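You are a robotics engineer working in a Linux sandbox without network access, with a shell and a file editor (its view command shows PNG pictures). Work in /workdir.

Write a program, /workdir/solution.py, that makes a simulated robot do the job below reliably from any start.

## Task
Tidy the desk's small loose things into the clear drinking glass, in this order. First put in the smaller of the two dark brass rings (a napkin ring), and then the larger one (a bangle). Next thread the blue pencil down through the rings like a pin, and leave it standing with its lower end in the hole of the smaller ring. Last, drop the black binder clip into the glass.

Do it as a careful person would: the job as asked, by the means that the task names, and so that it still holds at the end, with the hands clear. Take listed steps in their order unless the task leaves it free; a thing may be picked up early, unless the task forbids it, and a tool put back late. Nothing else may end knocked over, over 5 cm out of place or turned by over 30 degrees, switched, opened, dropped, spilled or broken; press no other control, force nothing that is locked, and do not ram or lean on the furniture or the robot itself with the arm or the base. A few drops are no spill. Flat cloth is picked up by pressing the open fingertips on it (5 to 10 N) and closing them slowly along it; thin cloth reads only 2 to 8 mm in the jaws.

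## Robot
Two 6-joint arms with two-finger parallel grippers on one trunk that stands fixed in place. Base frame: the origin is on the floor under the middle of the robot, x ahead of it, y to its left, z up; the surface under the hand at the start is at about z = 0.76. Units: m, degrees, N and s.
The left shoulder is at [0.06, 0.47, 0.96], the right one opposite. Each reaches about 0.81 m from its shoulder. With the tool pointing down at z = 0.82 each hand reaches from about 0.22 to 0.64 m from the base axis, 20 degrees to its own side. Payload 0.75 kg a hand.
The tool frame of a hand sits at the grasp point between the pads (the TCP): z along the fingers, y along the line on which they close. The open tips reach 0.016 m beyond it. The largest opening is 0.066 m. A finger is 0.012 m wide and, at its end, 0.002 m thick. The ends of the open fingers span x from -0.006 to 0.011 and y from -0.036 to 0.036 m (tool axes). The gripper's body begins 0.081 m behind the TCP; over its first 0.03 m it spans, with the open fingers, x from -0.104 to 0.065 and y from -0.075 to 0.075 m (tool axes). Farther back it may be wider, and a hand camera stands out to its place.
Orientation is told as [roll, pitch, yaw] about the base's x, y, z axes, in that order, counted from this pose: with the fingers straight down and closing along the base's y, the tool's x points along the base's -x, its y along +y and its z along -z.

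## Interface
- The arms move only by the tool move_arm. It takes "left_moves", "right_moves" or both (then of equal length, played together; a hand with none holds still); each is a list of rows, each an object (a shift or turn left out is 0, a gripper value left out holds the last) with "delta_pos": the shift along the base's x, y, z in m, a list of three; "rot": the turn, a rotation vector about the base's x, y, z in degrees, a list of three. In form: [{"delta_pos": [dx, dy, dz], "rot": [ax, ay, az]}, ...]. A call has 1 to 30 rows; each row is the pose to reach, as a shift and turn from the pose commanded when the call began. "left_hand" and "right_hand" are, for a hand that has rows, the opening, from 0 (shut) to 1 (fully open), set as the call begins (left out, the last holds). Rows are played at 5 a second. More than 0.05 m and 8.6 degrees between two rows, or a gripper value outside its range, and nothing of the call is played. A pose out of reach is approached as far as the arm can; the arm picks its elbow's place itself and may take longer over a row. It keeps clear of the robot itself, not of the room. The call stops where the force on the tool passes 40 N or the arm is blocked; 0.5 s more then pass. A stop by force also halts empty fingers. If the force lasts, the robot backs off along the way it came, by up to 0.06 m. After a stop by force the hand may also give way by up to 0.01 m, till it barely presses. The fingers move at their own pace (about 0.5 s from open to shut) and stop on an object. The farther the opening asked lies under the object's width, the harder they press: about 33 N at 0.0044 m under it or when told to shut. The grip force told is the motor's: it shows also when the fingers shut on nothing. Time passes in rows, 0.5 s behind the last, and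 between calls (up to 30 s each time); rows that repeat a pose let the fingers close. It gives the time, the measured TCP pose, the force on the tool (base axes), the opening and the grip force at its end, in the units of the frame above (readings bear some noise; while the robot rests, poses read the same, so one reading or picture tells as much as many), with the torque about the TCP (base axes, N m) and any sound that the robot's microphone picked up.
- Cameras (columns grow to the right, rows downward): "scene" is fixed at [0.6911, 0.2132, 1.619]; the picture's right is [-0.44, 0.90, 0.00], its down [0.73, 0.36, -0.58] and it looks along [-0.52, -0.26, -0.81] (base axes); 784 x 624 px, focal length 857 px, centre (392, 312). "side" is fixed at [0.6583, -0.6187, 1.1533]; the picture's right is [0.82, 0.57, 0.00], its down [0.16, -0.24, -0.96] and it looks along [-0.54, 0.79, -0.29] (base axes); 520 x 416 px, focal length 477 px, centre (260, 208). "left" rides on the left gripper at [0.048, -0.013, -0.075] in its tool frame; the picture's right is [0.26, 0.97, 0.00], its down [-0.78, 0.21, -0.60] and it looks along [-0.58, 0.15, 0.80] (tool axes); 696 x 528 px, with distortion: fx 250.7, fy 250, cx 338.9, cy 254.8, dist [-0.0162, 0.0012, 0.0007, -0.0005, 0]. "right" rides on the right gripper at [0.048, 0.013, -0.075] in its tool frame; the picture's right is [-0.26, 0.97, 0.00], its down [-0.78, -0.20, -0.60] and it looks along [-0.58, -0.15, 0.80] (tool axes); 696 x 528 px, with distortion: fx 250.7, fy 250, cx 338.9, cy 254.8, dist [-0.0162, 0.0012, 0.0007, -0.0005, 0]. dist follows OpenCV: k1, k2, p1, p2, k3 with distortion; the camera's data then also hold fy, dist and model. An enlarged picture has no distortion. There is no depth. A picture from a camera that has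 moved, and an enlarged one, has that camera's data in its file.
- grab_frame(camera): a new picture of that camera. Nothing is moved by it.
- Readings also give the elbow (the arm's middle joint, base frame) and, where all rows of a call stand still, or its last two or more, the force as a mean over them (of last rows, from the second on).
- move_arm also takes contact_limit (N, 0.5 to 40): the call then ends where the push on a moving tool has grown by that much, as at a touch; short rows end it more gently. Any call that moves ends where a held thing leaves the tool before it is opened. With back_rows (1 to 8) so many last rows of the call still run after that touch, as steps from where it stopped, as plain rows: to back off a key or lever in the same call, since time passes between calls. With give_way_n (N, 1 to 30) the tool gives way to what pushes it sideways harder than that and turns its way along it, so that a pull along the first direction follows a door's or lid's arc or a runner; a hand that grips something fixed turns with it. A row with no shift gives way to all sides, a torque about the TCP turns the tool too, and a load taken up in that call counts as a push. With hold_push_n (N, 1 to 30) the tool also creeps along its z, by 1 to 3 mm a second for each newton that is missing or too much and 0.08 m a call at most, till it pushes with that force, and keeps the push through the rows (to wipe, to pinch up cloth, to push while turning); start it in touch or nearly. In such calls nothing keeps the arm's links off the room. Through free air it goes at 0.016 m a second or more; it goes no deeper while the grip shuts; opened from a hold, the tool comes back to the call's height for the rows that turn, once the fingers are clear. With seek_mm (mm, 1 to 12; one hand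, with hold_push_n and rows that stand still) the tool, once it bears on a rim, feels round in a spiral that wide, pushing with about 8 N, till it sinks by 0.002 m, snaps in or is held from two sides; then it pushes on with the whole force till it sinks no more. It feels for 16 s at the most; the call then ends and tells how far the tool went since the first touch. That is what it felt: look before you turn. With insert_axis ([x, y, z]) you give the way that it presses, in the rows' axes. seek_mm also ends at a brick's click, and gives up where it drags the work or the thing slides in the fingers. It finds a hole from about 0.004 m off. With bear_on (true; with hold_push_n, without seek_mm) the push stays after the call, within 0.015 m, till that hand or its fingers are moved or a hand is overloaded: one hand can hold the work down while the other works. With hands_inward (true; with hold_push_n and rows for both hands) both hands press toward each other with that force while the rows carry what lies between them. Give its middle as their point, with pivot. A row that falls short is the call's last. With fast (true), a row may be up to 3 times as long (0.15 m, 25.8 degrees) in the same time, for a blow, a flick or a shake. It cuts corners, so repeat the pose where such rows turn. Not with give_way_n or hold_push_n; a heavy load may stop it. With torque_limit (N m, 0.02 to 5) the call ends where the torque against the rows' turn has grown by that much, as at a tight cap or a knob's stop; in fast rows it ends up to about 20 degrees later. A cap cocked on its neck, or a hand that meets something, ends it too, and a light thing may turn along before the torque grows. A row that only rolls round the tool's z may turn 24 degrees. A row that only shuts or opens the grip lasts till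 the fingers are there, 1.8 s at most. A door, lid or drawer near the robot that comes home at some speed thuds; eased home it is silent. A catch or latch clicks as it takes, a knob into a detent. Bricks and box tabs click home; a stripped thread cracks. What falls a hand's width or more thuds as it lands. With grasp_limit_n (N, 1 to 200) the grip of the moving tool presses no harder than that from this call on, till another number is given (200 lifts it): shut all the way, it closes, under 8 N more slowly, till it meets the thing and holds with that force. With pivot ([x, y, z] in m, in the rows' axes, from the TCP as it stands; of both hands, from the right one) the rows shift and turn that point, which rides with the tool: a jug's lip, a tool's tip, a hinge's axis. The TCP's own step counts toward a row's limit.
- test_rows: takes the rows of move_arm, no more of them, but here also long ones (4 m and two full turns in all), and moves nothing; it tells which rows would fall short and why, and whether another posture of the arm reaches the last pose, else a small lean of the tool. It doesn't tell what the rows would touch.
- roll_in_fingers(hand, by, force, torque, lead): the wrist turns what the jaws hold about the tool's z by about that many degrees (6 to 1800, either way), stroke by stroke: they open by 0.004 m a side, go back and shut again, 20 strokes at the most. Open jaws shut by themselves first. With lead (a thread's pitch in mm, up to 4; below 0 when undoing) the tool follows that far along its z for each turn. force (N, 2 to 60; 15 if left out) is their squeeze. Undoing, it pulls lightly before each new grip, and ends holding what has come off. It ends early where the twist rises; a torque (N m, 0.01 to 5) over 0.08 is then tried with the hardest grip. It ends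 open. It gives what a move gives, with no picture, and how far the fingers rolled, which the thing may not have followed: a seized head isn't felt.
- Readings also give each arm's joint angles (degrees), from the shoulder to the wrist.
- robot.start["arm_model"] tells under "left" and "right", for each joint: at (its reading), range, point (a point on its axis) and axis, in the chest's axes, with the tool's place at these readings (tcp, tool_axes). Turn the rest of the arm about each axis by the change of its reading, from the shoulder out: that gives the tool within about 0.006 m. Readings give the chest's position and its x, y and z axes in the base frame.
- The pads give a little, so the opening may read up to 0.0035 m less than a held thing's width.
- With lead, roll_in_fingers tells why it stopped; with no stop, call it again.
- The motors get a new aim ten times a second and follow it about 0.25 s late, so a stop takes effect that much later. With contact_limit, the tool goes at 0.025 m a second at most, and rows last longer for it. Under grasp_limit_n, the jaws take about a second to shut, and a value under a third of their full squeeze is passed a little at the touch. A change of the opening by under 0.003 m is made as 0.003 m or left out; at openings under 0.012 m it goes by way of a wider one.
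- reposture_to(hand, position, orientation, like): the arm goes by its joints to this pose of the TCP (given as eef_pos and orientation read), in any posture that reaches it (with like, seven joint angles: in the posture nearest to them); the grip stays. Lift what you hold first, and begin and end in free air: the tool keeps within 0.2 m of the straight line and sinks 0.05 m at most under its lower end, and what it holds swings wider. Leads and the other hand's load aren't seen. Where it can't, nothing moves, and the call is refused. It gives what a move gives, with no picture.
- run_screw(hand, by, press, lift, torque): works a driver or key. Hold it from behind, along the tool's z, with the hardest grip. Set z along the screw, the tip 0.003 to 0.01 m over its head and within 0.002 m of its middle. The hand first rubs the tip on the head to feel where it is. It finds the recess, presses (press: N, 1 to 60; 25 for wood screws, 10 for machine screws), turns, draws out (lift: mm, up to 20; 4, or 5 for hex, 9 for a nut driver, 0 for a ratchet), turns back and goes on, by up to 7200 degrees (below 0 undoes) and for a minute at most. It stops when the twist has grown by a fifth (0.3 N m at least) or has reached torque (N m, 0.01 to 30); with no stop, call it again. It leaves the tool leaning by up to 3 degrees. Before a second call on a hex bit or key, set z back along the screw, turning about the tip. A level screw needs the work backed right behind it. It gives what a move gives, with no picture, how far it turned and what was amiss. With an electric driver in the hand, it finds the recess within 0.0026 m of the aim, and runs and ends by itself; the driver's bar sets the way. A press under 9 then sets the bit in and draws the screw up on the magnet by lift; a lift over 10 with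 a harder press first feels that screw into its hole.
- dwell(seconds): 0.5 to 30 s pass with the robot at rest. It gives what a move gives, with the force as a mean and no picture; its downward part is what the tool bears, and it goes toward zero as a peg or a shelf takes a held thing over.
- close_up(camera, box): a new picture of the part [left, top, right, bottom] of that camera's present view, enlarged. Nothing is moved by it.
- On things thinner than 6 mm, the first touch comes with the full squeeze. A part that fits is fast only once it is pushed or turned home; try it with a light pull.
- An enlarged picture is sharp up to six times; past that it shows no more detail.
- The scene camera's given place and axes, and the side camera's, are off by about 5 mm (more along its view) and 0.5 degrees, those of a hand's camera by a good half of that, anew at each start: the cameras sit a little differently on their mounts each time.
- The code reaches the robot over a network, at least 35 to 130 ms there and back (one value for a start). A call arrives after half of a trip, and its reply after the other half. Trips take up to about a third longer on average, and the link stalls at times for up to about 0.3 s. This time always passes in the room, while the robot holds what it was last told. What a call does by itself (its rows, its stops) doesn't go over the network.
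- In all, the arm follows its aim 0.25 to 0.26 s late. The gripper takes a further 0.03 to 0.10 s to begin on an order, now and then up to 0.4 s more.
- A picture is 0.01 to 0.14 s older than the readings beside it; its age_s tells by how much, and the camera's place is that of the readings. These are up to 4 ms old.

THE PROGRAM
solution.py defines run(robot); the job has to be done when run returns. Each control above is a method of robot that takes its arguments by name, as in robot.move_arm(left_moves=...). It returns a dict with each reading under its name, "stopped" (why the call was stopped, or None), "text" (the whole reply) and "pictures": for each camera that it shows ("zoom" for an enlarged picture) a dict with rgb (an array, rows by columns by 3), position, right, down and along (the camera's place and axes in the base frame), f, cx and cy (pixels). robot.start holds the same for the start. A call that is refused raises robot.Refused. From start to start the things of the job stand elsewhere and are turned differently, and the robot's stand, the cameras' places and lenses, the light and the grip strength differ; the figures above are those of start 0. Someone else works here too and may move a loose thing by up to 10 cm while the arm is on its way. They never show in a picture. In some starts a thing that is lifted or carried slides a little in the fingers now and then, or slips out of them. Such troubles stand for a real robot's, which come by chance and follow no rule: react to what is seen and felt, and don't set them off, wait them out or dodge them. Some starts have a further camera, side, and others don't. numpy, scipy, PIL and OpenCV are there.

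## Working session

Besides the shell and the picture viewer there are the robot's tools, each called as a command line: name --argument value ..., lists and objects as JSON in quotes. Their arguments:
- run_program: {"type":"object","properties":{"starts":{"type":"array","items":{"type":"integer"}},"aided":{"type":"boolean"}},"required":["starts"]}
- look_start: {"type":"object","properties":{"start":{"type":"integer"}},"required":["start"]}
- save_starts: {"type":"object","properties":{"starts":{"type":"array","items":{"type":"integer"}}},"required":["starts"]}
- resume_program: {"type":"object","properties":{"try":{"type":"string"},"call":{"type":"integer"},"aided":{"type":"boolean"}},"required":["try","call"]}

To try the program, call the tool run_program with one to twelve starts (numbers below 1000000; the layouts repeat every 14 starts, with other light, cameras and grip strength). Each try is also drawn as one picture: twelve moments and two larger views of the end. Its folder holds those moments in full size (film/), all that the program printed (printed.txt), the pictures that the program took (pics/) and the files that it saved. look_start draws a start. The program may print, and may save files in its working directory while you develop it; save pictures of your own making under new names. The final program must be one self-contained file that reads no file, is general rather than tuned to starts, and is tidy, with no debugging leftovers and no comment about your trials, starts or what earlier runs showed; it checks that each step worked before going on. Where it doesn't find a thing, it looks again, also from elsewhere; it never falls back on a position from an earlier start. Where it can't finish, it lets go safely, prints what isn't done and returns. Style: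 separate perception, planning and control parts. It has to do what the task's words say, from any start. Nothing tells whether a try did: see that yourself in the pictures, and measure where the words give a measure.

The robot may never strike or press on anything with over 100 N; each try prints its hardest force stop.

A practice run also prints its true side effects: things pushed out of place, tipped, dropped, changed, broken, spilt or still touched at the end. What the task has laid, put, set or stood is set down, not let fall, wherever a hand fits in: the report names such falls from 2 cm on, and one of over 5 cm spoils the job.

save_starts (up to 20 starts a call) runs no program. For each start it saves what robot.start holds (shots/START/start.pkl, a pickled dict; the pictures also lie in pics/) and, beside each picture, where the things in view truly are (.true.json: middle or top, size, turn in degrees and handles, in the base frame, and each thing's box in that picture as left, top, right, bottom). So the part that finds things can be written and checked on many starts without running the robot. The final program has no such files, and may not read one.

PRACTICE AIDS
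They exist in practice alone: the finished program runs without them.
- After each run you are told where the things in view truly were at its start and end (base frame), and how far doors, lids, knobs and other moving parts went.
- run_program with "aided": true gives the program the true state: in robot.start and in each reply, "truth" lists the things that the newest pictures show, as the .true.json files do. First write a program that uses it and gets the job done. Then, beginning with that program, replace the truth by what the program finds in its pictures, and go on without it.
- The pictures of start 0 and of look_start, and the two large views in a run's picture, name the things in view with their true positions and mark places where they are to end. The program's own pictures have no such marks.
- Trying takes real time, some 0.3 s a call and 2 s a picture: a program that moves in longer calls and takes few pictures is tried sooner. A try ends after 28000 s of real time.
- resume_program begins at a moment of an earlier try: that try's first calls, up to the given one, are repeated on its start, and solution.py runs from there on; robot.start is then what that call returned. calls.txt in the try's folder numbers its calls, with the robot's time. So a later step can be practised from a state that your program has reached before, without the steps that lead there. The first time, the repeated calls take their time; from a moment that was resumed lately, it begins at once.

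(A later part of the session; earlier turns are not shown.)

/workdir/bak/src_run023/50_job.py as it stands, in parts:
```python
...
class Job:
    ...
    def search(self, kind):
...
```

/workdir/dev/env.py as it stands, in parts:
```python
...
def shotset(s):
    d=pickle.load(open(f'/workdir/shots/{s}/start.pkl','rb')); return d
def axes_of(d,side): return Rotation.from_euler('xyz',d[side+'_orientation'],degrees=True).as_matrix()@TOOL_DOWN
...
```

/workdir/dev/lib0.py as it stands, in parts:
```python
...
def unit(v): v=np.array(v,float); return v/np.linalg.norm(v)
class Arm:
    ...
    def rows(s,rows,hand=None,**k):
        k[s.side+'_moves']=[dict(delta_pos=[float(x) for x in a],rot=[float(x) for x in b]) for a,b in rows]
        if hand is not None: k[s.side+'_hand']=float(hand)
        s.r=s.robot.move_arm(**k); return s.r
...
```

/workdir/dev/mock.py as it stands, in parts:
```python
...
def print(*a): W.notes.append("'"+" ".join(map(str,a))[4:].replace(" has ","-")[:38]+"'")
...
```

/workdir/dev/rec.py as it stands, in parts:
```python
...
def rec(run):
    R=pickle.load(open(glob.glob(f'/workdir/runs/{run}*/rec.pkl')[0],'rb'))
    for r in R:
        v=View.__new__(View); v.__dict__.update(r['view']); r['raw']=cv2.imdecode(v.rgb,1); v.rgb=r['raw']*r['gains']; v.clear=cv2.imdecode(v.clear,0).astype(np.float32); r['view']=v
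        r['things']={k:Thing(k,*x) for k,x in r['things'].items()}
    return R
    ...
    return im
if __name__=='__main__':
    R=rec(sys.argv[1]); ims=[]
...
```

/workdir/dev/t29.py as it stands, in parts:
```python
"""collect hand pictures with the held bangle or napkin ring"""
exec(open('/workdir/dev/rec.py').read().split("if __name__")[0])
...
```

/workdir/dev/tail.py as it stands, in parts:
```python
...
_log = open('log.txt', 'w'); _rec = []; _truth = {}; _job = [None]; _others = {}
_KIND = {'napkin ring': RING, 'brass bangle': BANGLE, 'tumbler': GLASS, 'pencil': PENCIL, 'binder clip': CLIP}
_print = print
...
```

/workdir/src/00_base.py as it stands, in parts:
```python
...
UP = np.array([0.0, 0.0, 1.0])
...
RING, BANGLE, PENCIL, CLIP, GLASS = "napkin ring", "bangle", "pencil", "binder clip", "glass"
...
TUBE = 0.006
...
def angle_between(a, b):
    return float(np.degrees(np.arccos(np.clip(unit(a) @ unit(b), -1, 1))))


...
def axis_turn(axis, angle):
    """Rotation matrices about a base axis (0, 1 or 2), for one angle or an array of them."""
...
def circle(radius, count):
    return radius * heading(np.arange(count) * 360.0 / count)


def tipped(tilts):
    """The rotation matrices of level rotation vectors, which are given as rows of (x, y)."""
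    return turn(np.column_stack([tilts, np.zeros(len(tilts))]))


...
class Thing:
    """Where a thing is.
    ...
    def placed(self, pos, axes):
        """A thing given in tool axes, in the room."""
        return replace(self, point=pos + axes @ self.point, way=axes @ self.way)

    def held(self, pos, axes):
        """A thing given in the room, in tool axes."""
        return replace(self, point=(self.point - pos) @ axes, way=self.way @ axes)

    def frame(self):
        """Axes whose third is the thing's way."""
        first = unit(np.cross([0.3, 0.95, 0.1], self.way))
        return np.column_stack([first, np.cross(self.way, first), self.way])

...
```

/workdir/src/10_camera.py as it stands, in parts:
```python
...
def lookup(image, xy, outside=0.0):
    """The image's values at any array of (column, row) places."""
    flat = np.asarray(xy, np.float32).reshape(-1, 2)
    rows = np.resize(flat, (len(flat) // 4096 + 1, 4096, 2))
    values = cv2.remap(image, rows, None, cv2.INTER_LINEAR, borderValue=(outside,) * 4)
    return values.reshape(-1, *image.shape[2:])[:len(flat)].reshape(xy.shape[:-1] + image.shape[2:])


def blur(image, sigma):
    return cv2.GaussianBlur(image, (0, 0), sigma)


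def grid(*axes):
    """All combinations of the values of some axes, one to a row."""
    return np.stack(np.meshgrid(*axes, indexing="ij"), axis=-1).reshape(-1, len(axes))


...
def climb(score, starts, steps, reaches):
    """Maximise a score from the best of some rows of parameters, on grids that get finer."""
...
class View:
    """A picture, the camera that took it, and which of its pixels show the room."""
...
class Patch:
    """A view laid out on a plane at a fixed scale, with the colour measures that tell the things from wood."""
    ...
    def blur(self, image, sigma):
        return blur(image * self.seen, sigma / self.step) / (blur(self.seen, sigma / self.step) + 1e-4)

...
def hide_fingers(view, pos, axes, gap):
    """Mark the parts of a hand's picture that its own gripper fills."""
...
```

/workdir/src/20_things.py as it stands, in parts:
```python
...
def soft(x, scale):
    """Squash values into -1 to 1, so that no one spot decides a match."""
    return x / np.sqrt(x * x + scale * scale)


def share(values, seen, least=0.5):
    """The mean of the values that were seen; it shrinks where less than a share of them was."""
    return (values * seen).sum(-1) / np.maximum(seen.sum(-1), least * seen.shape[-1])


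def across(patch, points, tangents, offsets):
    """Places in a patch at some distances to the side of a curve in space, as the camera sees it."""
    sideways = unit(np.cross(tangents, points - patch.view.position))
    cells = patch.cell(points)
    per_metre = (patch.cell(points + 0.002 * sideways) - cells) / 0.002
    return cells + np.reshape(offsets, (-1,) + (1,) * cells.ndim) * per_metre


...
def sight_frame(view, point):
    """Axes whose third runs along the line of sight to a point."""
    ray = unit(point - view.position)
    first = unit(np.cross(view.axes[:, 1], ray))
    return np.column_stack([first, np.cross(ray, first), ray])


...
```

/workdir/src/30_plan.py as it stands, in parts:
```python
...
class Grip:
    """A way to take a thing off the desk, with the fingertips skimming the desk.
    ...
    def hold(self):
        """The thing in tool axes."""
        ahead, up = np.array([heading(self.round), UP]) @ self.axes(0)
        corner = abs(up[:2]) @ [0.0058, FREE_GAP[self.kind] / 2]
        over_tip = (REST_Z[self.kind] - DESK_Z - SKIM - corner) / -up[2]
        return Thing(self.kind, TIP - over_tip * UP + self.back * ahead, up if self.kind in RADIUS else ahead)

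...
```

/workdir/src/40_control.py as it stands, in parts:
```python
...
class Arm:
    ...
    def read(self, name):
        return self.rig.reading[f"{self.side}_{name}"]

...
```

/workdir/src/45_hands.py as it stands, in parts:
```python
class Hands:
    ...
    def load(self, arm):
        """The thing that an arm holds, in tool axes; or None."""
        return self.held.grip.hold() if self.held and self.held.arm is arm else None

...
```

```bash
cd /workdir; cat > dev/heldlib.py <<'E'
exec(open('/workdir/dev/rec.py').read().split("if __name__")[0])
import re
_st=shotset(0); CAM={}
for side in('left','right'):
    p=_st['pictures'][side]; CAM[side]=axes_of(_st,side).T@np.column_stack([p['right'],p['down'],p['along']])
def cases():
    for c in pickle.load(open('/workdir/dev/held.pkl','rb')):
        r=c['rec']; v=View.__new__(View); v.__dict__.update(r['view']); c['raw']=cv2.imdecode(v.rgb,1); v.rgb=c['raw']*r['gains']; v.clear=np.ones(v.rgb.shape[:2],np.float32)
        m=re.search(r'p(-?\d+) r(-?\d+) b([\d.]+)',c['grip']); g=Grip(c['kind'],float(m[1]),float(m[2]),float(m[3]))
        axes=v.axes@CAM[r['cam']].T; pos=np.array(c['held'][:3])-axes@g.hold().point
        hide_fingers(v,pos,axes,0.012)
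        c.update(view=v,pos=pos,axes=axes,g=g,guess=g.hold().placed(pos,axes),truth=r['truth'])
        yield c
E
cat > dev/t30.py <<'E'
exec(open('/workdir/dev/heldlib.py').read())
CORNERS=12; CORNER_RADIUS={RING:0.02,BANGLE:0.03}
def polygon(kind):
    corners=circle(CORNER_RADIUS[kind],CORNERS); sides=np.roll(corners,-1,axis=0)-corners
    return np.vstack([corners+s*sides for s in (0.1,0.37,0.63,0.9)]), np.tile(unit(sides),(4,1))
def fit_held(view,guess):
    patch=Patch(view,guess.point,0.062,0.0004,sight_frame(view,guess.point)); brass=patch.blur(patch.brass,0.0006)
    points,tangents=polygon(guess.kind); frame=guess.frame()
    def frames(rows): return frame@tipped(rows[:,3:5])@axis_turn(2,rows[:,5])
    def score(rows,w=0.001):
        f=np.swapaxes(frames(rows),1,2)
        cells=across(patch,guess.point+rows[:,None,:3]+points@f,tangents@f,[-TUBE-w,-TUBE+w,TUBE-w,TUBE+w])
        values,seen=lookup(brass,cells),lookup(patch.seen,cells)>0.99
        steps=soft(np.concatenate([values[1]-values[0],values[2]-values[3]],axis=-1),0.2)
        return share(steps,np.concatenate([seen[0]&seen[1],seen[2]&seen[3]],axis=-1),0.5)-0.01*((rows[:,:3]/0.004)**2).sum(1)-0.01*((rows[:,3:5]/8)**2).sum(1)
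    s=np.arange(-2,3)*0.0025; t=np.arange(-2,3)*6.
    b,_=climb(partial(score,w=0.002),grid(s,s,s,t,t,[0]),[0.001,0.001,0.001,3,3,0],((1,1,1,1,1,0),))
    res=[]
    for ph in (0,7.5,15,22.5):
        x=b+[0,0,0,0,0,ph]
        for k in (1,1,0.6,0.4,0.4,0.25):
            x,val=climb(score,x[None],k*np.array([0.001,0.001,0.001,2,2,3.]),(1,))
        res.append((val,x))
    val,x=max(res,key=lambda r:r[0]); f=frames(x[None])[0]
    return Thing(guess.kind,guess.point+x[:3],f[:,2],val),f[:,0],val-min(r[0] for r in res),guess.point+x[:3]+points@f.T
if __name__=='__main__':
    ims=[]; last=None; E=[]
    for c in cases():
        if c['kind']!=(BANGLE if sys.argv[1]=='b' else RING): continue
        t0=time.time(); t,corner,margin,pts=fit_held(c['view'],c['guess']); dt=time.time()-t0
        tr=c['truth']['brass bangle' if c['kind']==BANGLE else 'napkin ring']; tg=c['truth']['tumbler']
        y=np.radians(tr[1]); bx=np.array([np.cos(y),np.sin(y),0]); bx[2]=-(bx@t.way)/t.way[2]; bx=unit(bx)
        dph=(np.degrees(np.arctan2(np.cross(bx,corner)@t.way,bx@corner))+15)%30-15
        h=t.held(c['pos'],c['axes']); d=1000*(h.point-c['g'].hold().point)
        true=np.array(tr[0])-[*tg[0][:2],0.851]
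        e0=e1=np.full(3,np.nan)
        if c['glass']: e0=1000*(c['guess'].point-c['glass'][:3]-true); e1=1000*(t.point-c['glass'][:3]-true)
        E.append([*e0,*e1,dph,angle_between(t.way,UP)-tr[2],angle_between(c['guess'].way,UP)-tr[2],true[2]])
        if len(sys.argv)>2: print(('\n'+c['run'][2:].replace('_start','/')+' ') if c['run']!=last else '',f"| s{t.score:.2f} ph{dph:3.0f} t{angle_between(t.way,UP)-tr[2]:2.0f} {d.round().astype(int)}",end=''); last=c['run']
        if len(ims)<0: pass
    E=np.array(E); print('\ntime',dt)
    for name,m in(('all',E[:,-1]>-1),('low',E[:,-1]<0.041)):
        print(name,m.sum(),'mean',np.nanmean(E[m],0).round(1),'\n sd',np.nanstd(E[m],0).round(1),'\n max',np.nanmax(abs(E[m]),0).round(1))
E
python dev/t30.py b v
```

```text
4/21  | s0.43 ph  3 t-3 [2 1 3] | s0.44 ph  4 t-3 [2 1 3] | s0.37 ph -1 t-2 [1 0 4]
4/23  | s0.39 ph  3 t-1 [2 0 2] | s0.38 ph  5 t-0 [3 0 2] | s0.34 ph -5 t-4 [ 3 -1  2] | s0.31 ph -7 t-5 [ 2 -1  2]
4/24  | s0.45 ph -2 t 1 [0 0 2] | s0.39 ph  7 t-2 [ 0 -2  3] | s0.38 ph  4 t 1 [ 0 -1  2] | s0.35 ph  8 t 1 [ 0 -1  3]
4/25  | s0.41 ph -0 t 0 [ 1 -1  3] | s0.39 ph  2 t-1 [ 2 -1  3] | s0.36 ph  3 t-1 [ 2 -1  2] | s0.35 ph 14 t-1 [ 2 -2  2]
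5/27  | s0.34 ph  6 t 2 [2 0 4] | s0.32 ph  1 t 1 [1 0 3] | s0.28 ph -2 t 3 [3 0 1]
5/28  | s0.41 ph -2 t 2 [0 0 1] | s0.40 ph  8 t 3 [0 0 2] | s0.38 ph -3 t-2 [0 0 2]
5/29  | s0.52 ph -1 t-1 [ 1 -1  1] | s0.51 ph  1 t-1 [ 1 -1  1] | s0.54 ph  2 t-0 [ 0 -1  0]
5/30  | s0.39 ph  9 t-1 [-1  1  2] | s0.42 ph  5 t-2 [0 1 2] | s0.39 ph -9 t-1 [0 1 2]
5/33  | s0.43 ph  5 t-1 [0 0 3] | s0.47 ph  2 t-0 [ 0 -1  3] | s0.35 ph  1 t-2 [1 0 6]
5/36  | s0.46 ph -8 t 1 [ 1 -1  0] | s0.42 ph  0 t 3 [ 0 -1  0] | s0.33 ph-10 t-1 [ 2  1 -1]
5/37  | s0.42 ph -2 t 3 [2 0 3] | s0.37 ph  3 t 2 [2 0 3] | s0.34 ph 14 t-0 [2 0 3]
6/39  | s0.37 ph  7 t-1 [0 1 1] | s0.35 ph  4 t 0 [0 0 1] | s0.33 ph  8 t-2 [0 1 0] | s0.33 ph  3 t-2 [0 1 1]
6/40  | s0.44 ph -1 t-1 [ 0 -2  3] | s0.40 ph  2 t-1 [ 0 -1  4] | s0.38 ph -1 t-3 [ 0 -2  4]
6/41  | s0.51 ph  2 t-0 [ 2 -1  2] | s0.50 ph  5 t 0 [ 2 -1  2] | s0.50 ph  3 t-0 [3 0 2]
6/42  | s0.42 ph  8 t-3 [1 1 3] | s0.44 ph  7 t-3 [1 1 2] | s0.34 ph  6 t-2 [0 1 2]
6/43  | s0.40 ph  1 t 0 [-1  0 -1] | s0.37 ph  2 t 1 [-2  0 -1] | s0.38 ph  0 t 1 [-1  0 -1]
6/44  | s0.36 ph  2 t-1 [ 1 -2  3] | s0.36 ph  1 t-1 [ 1 -1  4] | s0.35 ph  7 t 1 [ 1 -1  3]
9/45  | s0.39 ph -1 t 0 [1 0 3] | s0.38 ph  1 t 3 [1 1 0] | s0.29 ph  1 t-0 [1 1 2] | s0.32 ph -1 t-3 [0 0 4]
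9/46  | s0.39 ph -0 t-2 [-1  0  2] | s0.36 ph -6 t-0 [-1  0  2] | s0.37 ph  1 t-0 [-1  0  1] | s0.34 ph  0 t-1 [-1  0  2]
9/47  | s0.42 ph  2 t-2 [ 1 -1  2] | s0.43 ph  4 t-1 [ 1 -1  2] | s0.44 ph  5 t-2 [ 2 -1  2] | s0.43 ph -4 t-1 [ 1 -2  2] | s0.39 ph  9 t-4 [ 1 -2  2]
9/48  | s0.35 ph  5 t-0 [1 1 2] | s0.34 ph  5 t 1 [0 1 2] | s0.28 ph -5 t 1 [0 1 2]
9/49  | s0.44 ph  3 t-1 [0 1 2] | s0.46 ph -3 t-2 [1 0 2] | s0.39 ph  7 t-3 [0 0 3]
9/50  | s0.44 ph -5 t-1 [-1 -1  2] | s0.41 ph -1 t 3 [-1 -3  3] | s0.34 ph -6 t-3 [-1 -2  2]
0/51  | s0.44 ph  5 t-0 [ 1 -3  4] | s0.42 ph  5 t 1 [ 2 -2  3] | s0.39 ph -7 t-2 [ 1 -2  3]
0/52  | s0.41 ph  1 t-0 [-1  0  3] | s0.37 ph  5 t 2 [-1  0  2] | s0.30 ph  4 t-2 [0 0 2]
0/53  | s0.43 ph -0 t 1 [-1  1  2] | s0.42 ph -1 t 1 [0 0 3] | s0.34 ph -4 t-0 [-1  0  3] | s0.35 ph -4 t 0 [-1  0  2]
0/54  | s0.41 ph  6 t 1 [ 0 -2  1] | s0.40 ph  3 t 3 [-1 -1  0] | s0.30 ph  1 t 0 [ 0 -1  2]
0/55  | s0.43 ph -2 t-0 [2 1 2] | s0.39 ph  1 t 1 [2 1 3] | s0.40 ph -1 t-2 [1 2 3]
0/56  | s0.34 ph -7 t-3 [0 1 1] | s0.33 ph -0 t-2 [0 0 2] | s0.35 ph -5 t-4 [0 1 2] | s0.34 ph -1 t-4 [0 1 2]
time 0.47913455963134766
all 97 mean [-0.4  0.3  0.6 -0.1  1.2 -0.9  1.4 -0.6 -0.1  0.1] 
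 sd [3.4 2.3 4.3 2.9 2.  4.3 4.7 1.8 1.4 0. ] 
 max [16.4  6.4 16.4 14.6  7.1 15.  14.3  4.8  5.3  0.1]
low 31 mean [-0.6 -0.4  2.7 -0.2  0.6  1.1  0.3 -1.4 -0.3  0. ] 
 sd [1.7 1.8 3.2 1.1 1.3 3.2 5.4 1.8 1.4 0. ] 
 max [ 4.2  4.1 13.6  2.3  4.  12.  13.8  4.8  5.3  0. ]
```

```bash
cd /workdir; ls; wc -l src/*.py; md5sum solution.py
```

```text
bak
dev
mont.py
pics
runs
shots
solution.py
src
start0
tab.py
v
   243 src/00_base.py
   176 src/10_camera.py
   365 src/20_things.py
   276 src/25_room.py
    83 src/27_watch.py
   483 src/30_plan.py
   164 src/40_control.py
   271 src/45_hands.py
   184 src/50_job.py
  2245 total
56415c901d37e6636f122b39bd41a8ec  solution.py
```

```bash
cd /workdir; cat src/50_job.py
```

```text
# ======================================================================================
# The job
# ======================================================================================


class Job:
    """Puts the things into the glass one by one, and looks how each has come to lie before going on."""

    ORDER = (RING, BANGLE, PENCIL, CLIP)
    LOOKOUTS = ((0.31, 0.2, 1.04), (0.47, 0.2, 1.04), (0.36, 0.32, 1.04), (0.4, 0.12, 1.02))
    TRIES, MENDS = 10, 2

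    def __init__(self, robot):
        self.rig = Rig(robot)
        self.eyes = Eyes(self.rig)
        self.room = self.survey()
        self.watch, self.planner = Watch(self.eyes, self.room), Planner(self.rig, self.room, self.eyes)
        self.hands = Hands(self.rig, self.room, self.watch, self.planner)

    def survey(self):
        """Look at the desk from above with all cameras, till every thing is found."""
        shots = list(self.eyes.first)
        for count, place in enumerate(self.LOOKOUTS):
            for arm in self.rig.arms.values():
                arm.follow(in_rows(arm.kin, np.linspace(arm.q, arm.kin.joints(arm.on_own_side(place), TOOL_DOWN), 40)))
            shots += [self.eyes.shoot(camera) for camera in self.eyes.gains]
            things = self.eyes.calibrate(shots) if count else {}
            if len(things) == len(SURE):
                break
        if GLASS not in things:
            raise Trouble("the glass was not found")
        return Room([self.eyes.corrected(shot) for shot in shots], things)

    def inspect(self, kind, by_far_hand=False, demand=1.0):
        """Look into the glass for a thing, and at what it may have shifted there."""
        glass = self.room.things[GLASS].point
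        first, second = sorted(self.rig.arms.values(), key=lambda arm: norm(arm.pos - glass), reverse=by_far_hand)
        try:
            if by_far_hand:
                self.hands.park()
            views = next(self.hands.surround(first, 0.12))
        except Trouble:
            self.hands.park()
            views = next(self.hands.surround(second, 0.12))
        for other in {kind} | self.room.inside - {RING}:
            self.watch.in_glass(views, other, demand if other == kind else 1.0)
        self.planner.review()

    def locate(self, kind):
        """Find a thing on the desk or in the glass, from more and more places; tells whether it was found.

        One that has left the desk is sought in the glass first, but for the clip, which is hard to make out there.
        """
        if kind not in self.room.things and kind != CLIP:
            self.inspect(kind)
        if kind not in self.room.inside:
            self.hands.park()
            self.watch.glance()
        if kind not in self.room.things:
            self.inspect(kind)
        for place in self.LOOKOUTS:
            for arm in self.rig.arms.values():
                if kind not in self.room.things:
                    self.hands.park()
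                    self.hands.travel(arm, arm.on_own_side(place), TOOL_DOWN, FULL_GAP)
                    self.watch.glance(arm.side)
        return kind in self.room.things

    def bring(self, kind):
        """Take a thing into the glass, or to a place on the desk from which it can be taken there."""
        self.hands.park()
        self.planner.review()
        pick = self.planner.pick(kind)
        if not np.isfinite(pick.cost):
            raise Trouble(f"the {kind} can't be reached")
        self.planner.failed.append(pick)
        self.hands.take(pick)
        if pick.relay:
            self.hands.set_down(pick.relay)
        else:
            self.deliver(self.hands.thread if kind == PENCIL else self.hands.put_in)
        self.planner.failed.pop()

    def deliver(self, action):
        """Bring what is held into the glass; if that fails with the thing still in hand, look again and try anew."""
        try:
            action()
        except Trouble as trouble:
            self.hands.check_hold()
            if not self.hands.held:
                raise
            print(f"{trouble}; trying again")
            self.hands.park()
            self.hands.glance()
            self.planner.review()
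            action()

    def pencil_strays(self):
        """Whether the pencil is clearly seen to stand beside the napkin ring."""
        pencil, ring = self.room.things[PENCIL], self.room.things[RING]
        crossing = pencil.point + pencil.way * (ring.point - pencil.point)[2] / pencil.way[2]
        return pencil.score > 0.7 and norm(crossing - ring.point) > RADIUS[RING] + 0.003

    def needs_mending(self, kind):
        """Whether a thing in the glass has to be handled again; a stray pencil is first looked at from elsewhere.

        The bangle and the clip may catch in the mouth, and the bangle may stand too steeply for the rest to pass.
        """
        if kind == PENCIL:
            if self.pencil_strays():
                self.inspect(RING, by_far_hand=True)
            return self.pencil_strays()
        thing = self.room.things[kind]
        steep = kind == BANGLE and angle_between(thing.way, UP) >= BANGLE_TOO_STEEP
        return steep or kind != RING and thing.point[2] > RIM_Z - 0.012

    def mend(self, kind):
        """Thread the pencil anew, or push a thing down; a weak sighting then counts for more than the one before."""
        if kind == PENCIL:
            self.hands.draw_out()
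            self.deliver(self.hands.thread)
        else:
            self.hands.push_down(kind)
            self.inspect(kind, demand=0.8)

    def do(self, kind):
        """Work on a thing till it is seen to lie well in the glass; after any trouble, look for it anew."""
        mends = 0
        for _ in range(self.TRIES):
            try:
                self.hands.empty()
                if not self.locate(kind):
                    break
                if kind not in self.room.inside:
                    self.bring(kind)
                elif mends < self.MENDS and self.needs_mending(kind):
                    mends += 1
                    self.mend(kind)
                else:
                    break
            except Trouble as trouble:
                print(trouble)
        if kind not in self.room.inside:
            raise Trouble(f"the {kind} could not be {'brought in' if kind in self.room.things else 'found'}")

    def fault(self, kind):
        """What is wrong with the way a thing lies; or None."""
        if kind not in self.room.inside:
            return f"the {kind} is not in the glass"
        if kind == PENCIL:
            return "the pencil's end is not in the napkin ring" if self.pencil_strays() else None
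        if self.room.things[kind].point[2] > self.room.things[GLASS].point[2]:
            return f"the {kind} lies on the mouth of the glass"
        return None

    def finish(self):
        """Leave the hands empty and clear of everything."""
        for _ in range(3):
            try:
                self.hands.empty()
                self.hands.park()
                return
            except Trouble as trouble:
                print(trouble)


def run(robot):
    """Do the job, leave the hands clear, and tell what is not done."""
    try:
        job = Job(robot)
    except Exception as trouble:
        print(f"Nothing is done: {trouble}")
        return
    try:
        for kind in job.ORDER:
            job.do(kind)
    except Exception as trouble:
        print(f"Given up: {trouble}")
    finally:
        job.finish()
    for fault in filter(None, map(job.fault, job.ORDER)):
        print(f"Not done: {fault}")
```

```bash
cd /workdir; cat src/45_hands.py
```

```text
class Hands:
    """What the hands can do; each move is planned from the room as it is known, and steered by new pictures."""

    PARK = (0.3, 0.42, 1.06)
    RIM_SEEMS_LOWER = 0.002

    def __init__(self, rig, room, watch, planner):
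        self.rig, self.room, self.watch, self.planner = rig, room, watch, planner
        self.held = None

    # ---- Travelling

    def load(self, arm):
        """The thing that an arm holds, in tool axes; or None."""
        return self.held.grip.hold() if self.held and self.held.arm is arm else None

    def glance(self):
        self.watch.glance(held=self.held and self.held.grip.kind)

    def travel(self, arm, pos, axes, gap=None, lowest=0.0):
        """Take a hand to a pose through free air; the last rows go by the droop that the arm has near their end."""
        rows = self.planner.route(arm, pos, axes, arm.gap if gap is None else gap, self.load(arm), lowest)
        if rows is None:
            raise Trouble("there is no free way for the arm")
        for part in np.split(rows, [-4] if len(rows) > 7 else []):
            arm.follow(part, gap)

    def park(self):
        """Take the empty hands out of the way, the one that is farther from the glass first."""
        for arm in sorted(self.rig.arms.values(), key=lambda arm: -norm(arm.pos - self.room.things[GLASS].point)):
            if not self.load(arm) and norm(arm.pos - arm.on_own_side(self.PARK)) > 0.03:
                self.travel(arm, arm.on_own_side(self.PARK), TOOL_DOWN)

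    def surround(self, observer, top, also=()):
        """Yields views of the glass and some height over it: from two sides, and then from more if asked again."""
        views, tried = [], [self.planner.scene_eye]
        for _ in range(3):
            post = self.planner.viewpoint(observer, tried, top, also)
            if not np.isfinite(post.cost):
                break
            self.travel(observer, post.pos, post.axes, FULL_GAP)
            views = views or self.watch.aligned("scene", (RING,), top)
            views = views + self.watch.aligned(observer.side, (RING,), top)
            if len(views) > 1:
                yield views
            if not views:
                self.glance()
            tried = [*tried, observer.pos] if views else [observer.pos]
        raise Trouble("the glass is not to be seen well from two sides")

    # ---- On the desk

    @staticmethod
    def grips(pick):
        """Whether the jaws' opening is that of the thing."""
        return abs(pick.arm.gap - HELD_GAP[pick.grip.kind]) < (0.0045 if pick.grip.kind == PENCIL else 0.006)

    def check_hold(self):
        if self.held and not self.grips(self.held):
            raise Trouble(f"the {self.held.grip.kind} has slipped")

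    def approach(self, pick):
        """Come nearer to a thing till two looks agree on where it is; gives the pose in which to grip it."""
        arm, grip, kind = pick.arm, pick.grip, pick.grip.kind
        planned = thing = self.room.things[kind]
        for back in (HIGH_LOOK, LOW_LOOK, LOW_LOOK, LOW_LOOK):
            pos, axes = grip.pose(thing.point, grip.yaw_for(thing, pick.yaw))
            lookout = arm.kin.within_reach(pos - back * axes[:, 2], axes)
            if back == HIGH_LOOK:
                self.travel(arm, lookout, axes, FREE_GAP[kind])
            else:
                arm.line(lookout, axes)
            before, thing = thing, self.watch.thing(arm.side, kind)
            if thing is None:
                del self.room.things[kind]
                raise Trouble(f"the {kind} is not where it was")
            self.room.things[kind] = thing
            if thing.apart(planned) > 0.04:
                raise Trouble(f"the {kind} has moved")
            if back == LOW_LOOK and thing.apart(before) < 0.005:
                if self.watch.glass_moved():
                    raise Trouble("the glass has moved")
                return grip.pose(thing.point, grip.yaw_for(thing, pick.yaw))
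        raise Trouble(f"the {kind} does not lie still")

    @staticmethod
    def touch_down(arm, pos, axes):
        """Feel for the desk at a pose, and leave the fingertips just over it."""
        arm.line(pos + 0.022 * UP, axes)
        arm.trim(pos + 0.022 * UP)
        arm.line(pos + 0.009 * UP, step=0.007)
        if not arm.feel([arm.pos - 0.025 * UP]):
            raise Trouble("the desk was not felt")
        arm.trim(at_height(pos, arm.pos[2] + SKIM), within=0.0005)

    def take(self, pick):
        """Pick a thing up; jaws that stick on the desk are eased off it."""
        arm, kind = pick.arm, pick.grip.kind
        self.touch_down(arm, *self.approach(pick))
        arm.grip(0.0)
        for _ in range(4):
            if arm.gap > HELD_GAP[kind] + 0.006:
                arm.rise(0.002)
        if not self.grips(pick):
            arm.grip(FREE_GAP[kind])
            raise Trouble(f"the fingers missed the {kind}")
        self.held = pick
        del self.room.things[kind]
        arm.rise(0.03)
        self.check_hold()

    def let_go(self, gap):
        arm, self.held = self.held.arm, None
        arm.grip(gap)

    def set_down(self, place):
        arm, grip = self.held.arm, self.held.grip
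        self.travel(arm, arm.kin.within_reach(place.pos + 0.04 * UP, place.axes), place.axes)
        self.touch_down(arm, place.pos, place.axes)
        self.let_go(FREE_GAP[grip.kind])
        self.room.things[grip.kind] = grip.hold().placed(place.pos, place.axes)
        arm.rise(0.04)

    def empty(self):
        """Set down whatever is still in the fingers."""
        if self.held and self.held.arm.gap > 0.002:
            self.park()
            place = self.planner.resting_place(self.held.arm, self.held.grip)
            if not np.isfinite(place.cost):
                raise Trouble(f"there is no place to set the {self.held.grip.kind} down")
            self.set_down(place)
        self.held = None

    # ---- In the glass

    def hover(self, arm, plan, gap=None):
        """Bring a hand over the glass by a plan's stations; gives the plan, at the place where that hand sees it."""
        for _ in range(4):
            goal, planned = plan(), self.room.things[GLASS].point
            if not np.isfinite(goal.cost):
                raise Trouble("the hand can't get into the glass")
            shift, load = np.zeros(3), self.load(arm)
            for count, station in enumerate(goal.stations + 3 * goal.stations[-1:]):
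                if count:
                    arm.line(station.pos + shift, station.axes)
                else:
                    self.travel(arm, station.pos, station.axes, gap)
                if count >= 2:
                    arm.trim(station.pos + shift)
                self.check_hold()
                rim = self.watch.glass(arm.side, load and load.placed(arm.pos, arm.axes), shift[2])
                if rim is None:
                    self.glance()
                    break
                higher = np.clip(rim.point[2] + self.RIM_SEEMS_LOWER - planned[2], -0.006 if count else 0, 0.022)
                change, shift = self.room.follow_glass(rim), at_height(rim.point - planned, higher)
                if norm(shift[:2]) > 0.03 or count and change > 0.014:
                    break
                if count >= 2 and change < 0.003:
                    return goal.shifted(shift)
        raise Trouble("the glass does not stand still, or is not to be seen")

    @staticmethod
    def back_out(arm, goal):
        for station in goal.stations[:0:-1]:
            arm.line(station.pos, station.axes, step=0.012)

    def put_in(self):
        """Lower a ring or the clip into the glass, and let it go."""
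        arm, grip = self.held.arm, self.held.grip
        goal = self.hover(arm, partial(self.planner.release, arm, grip))
        halfway = (goal.pos + goal.stations[-1].pos) / 2
        try:
            arm.line(halfway, goal.axes, step=0.008)
            arm.trim(halfway)
            arm.line(goal.pos, step=0.006)
            arm.trim(goal.pos, within=0.0015, tries=2)
            self.check_hold()
            self.let_go(DROP_GAP[grip.kind])
        finally:
            self.back_out(arm, goal)

    def push_down(self, kind):
        """Push down a bangle or a clip that sticks up in the mouth of the glass, as far as it goes with ease."""
        self.park()
        arm = min(self.rig.arms.values(), key=lambda arm: self.planner.pushing(arm, kind).cost)
        gap = self.planner.push_line(kind)[1]
        goal = self.hover(arm, partial(self.planner.pushing, arm, kind), gap)
        try:
            arm.line(goal.inward[0], goal.axes, step=0.008)
            arm.trim(goal.inward[0])
            arm.feel(goal.inward[1:], push=9.0 if gap else 2.0)
        finally:
            arm.rise(0.015)
            self.back_out(arm, goal)

    def draw_out(self):
        """Take the pencil that stands in the glass by its top, and draw it out lengthwise."""
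        self.park()
        pick, pose = self.planner.retrieval()
        if not np.isfinite(pick.cost):
            raise Trouble("the pencil can't be taken out of the glass")
        arm, ahead = pick.arm, pose.axes[:, 2]
        self.travel(arm, pose.pos - PENCIL_RETREAT * ahead, pose.axes, FULL_GAP)
        arm.line(pose.pos + 0.012 * ahead, pose.axes, step=0.01)
        arm.trim(pose.pos + 0.012 * ahead)
        for gap in (0.045, 0.03, 0.018, 0.0):
            arm.grip(gap)
        if not self.grips(pick):
            arm.grip(FULL_GAP)
            arm.line(pose.pos - PENCIL_RETREAT * ahead)
            raise Trouble("the fingers missed the pencil")
        self.held = pick
        self.room.inside.remove(PENCIL)
        arm.line(arm.pos - PENCIL_DRAW * self.room.things.pop(PENCIL).way, step=0.01)
        self.check_hold()

    def steer(self, arm, pencil, line, back):
        """Bring the held pencil's tip to a place so far back on its line; gives the pencil as it is then seen.

        Near the end of the line, the hand feels its way.
        """
        tip, cameras = line.point - back * line.way, ("scene", self.rig.other(arm).side)
        for _ in range(3):
            hold, bears = pencil.held(arm.pos, arm.axes), False
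            if back > 0.03:
                axes = aimed(arm.axes, hold.way, line.way) if angle_between(pencil.way, line.way) > 2.5 else arm.axes
                arm.line(tip - axes @ hold.point, axes, step=0.01)
            else:
                bears = arm.feel([tip - arm.axes @ hold.point])
            if not bears:
                arm.trim(tip - arm.axes @ hold.point, within=0.0015, tries=2)
            self.check_hold()
            views = [view for camera in cameras for view in self.watch.aligned(camera, (RING, BANGLE), 0.15)]
            if not views:
                raise Trouble("the glass is not where it was")
            pencil = fit_upright_pencil(views, hold.placed(arm.pos, arm.axes), 0.004)
            if norm((pencil.point - tip) * [1, 1, 0.25 if bears else 0.5]) < 0.004:
                break
        if norm((pencil.point - tip) * [1, 1, 0.6]) > 0.01:
            raise Trouble("the pencil does not follow its line")
        return pencil

    def thread(self):
        """Steer the pencil down its line, by the other hand's camera and the scene camera, and let it go."""
        arm, grip = self.held.arm, self.held.grip
        goal, planned = self.planner.release(arm, grip), self.planner.line
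        if not np.isfinite(goal.cost):
            raise Trouble("the pencil can't be brought upright over the glass")
        self.travel(arm, goal.stations[0].pos, goal.axes)
        for views in self.surround(self.rig.other(arm), 0.2, [(goal.pos, goal.axes)]):
            pencil = fit_upright_pencil(views, grip.hold().placed(arm.pos, arm.axes), 0.015)
            if pencil.score > 1:
                break
        self.watch.in_glass(views, BANGLE)
        self.planner.review()
        hold, line = pencil.held(arm.pos, arm.axes), self.planner.line
        if norm(line.point - planned.point) > 0.02:
            raise Trouble("the glass has moved")
        try:
            for back in (0.1, 0.05, 0.022, -0.002):
                pencil = self.steer(arm, pencil, line, back)
            self.let_go(DROP_GAP[PENCIL])
        finally:
            if self.held and self.grips(self.held):
                arm.line(arm.pos - max(RIM_Z + 0.03 - hold.placed(arm.pos, arm.axes).point[2], 0) * line.way)
            else:
                arm.line(arm.pos - PENCIL_RETREAT * arm.axes[:, 2])
        self.travel(arm, arm.on_own_side(self.PARK), TOOL_DOWN, lowest=self.PARK[2])
```

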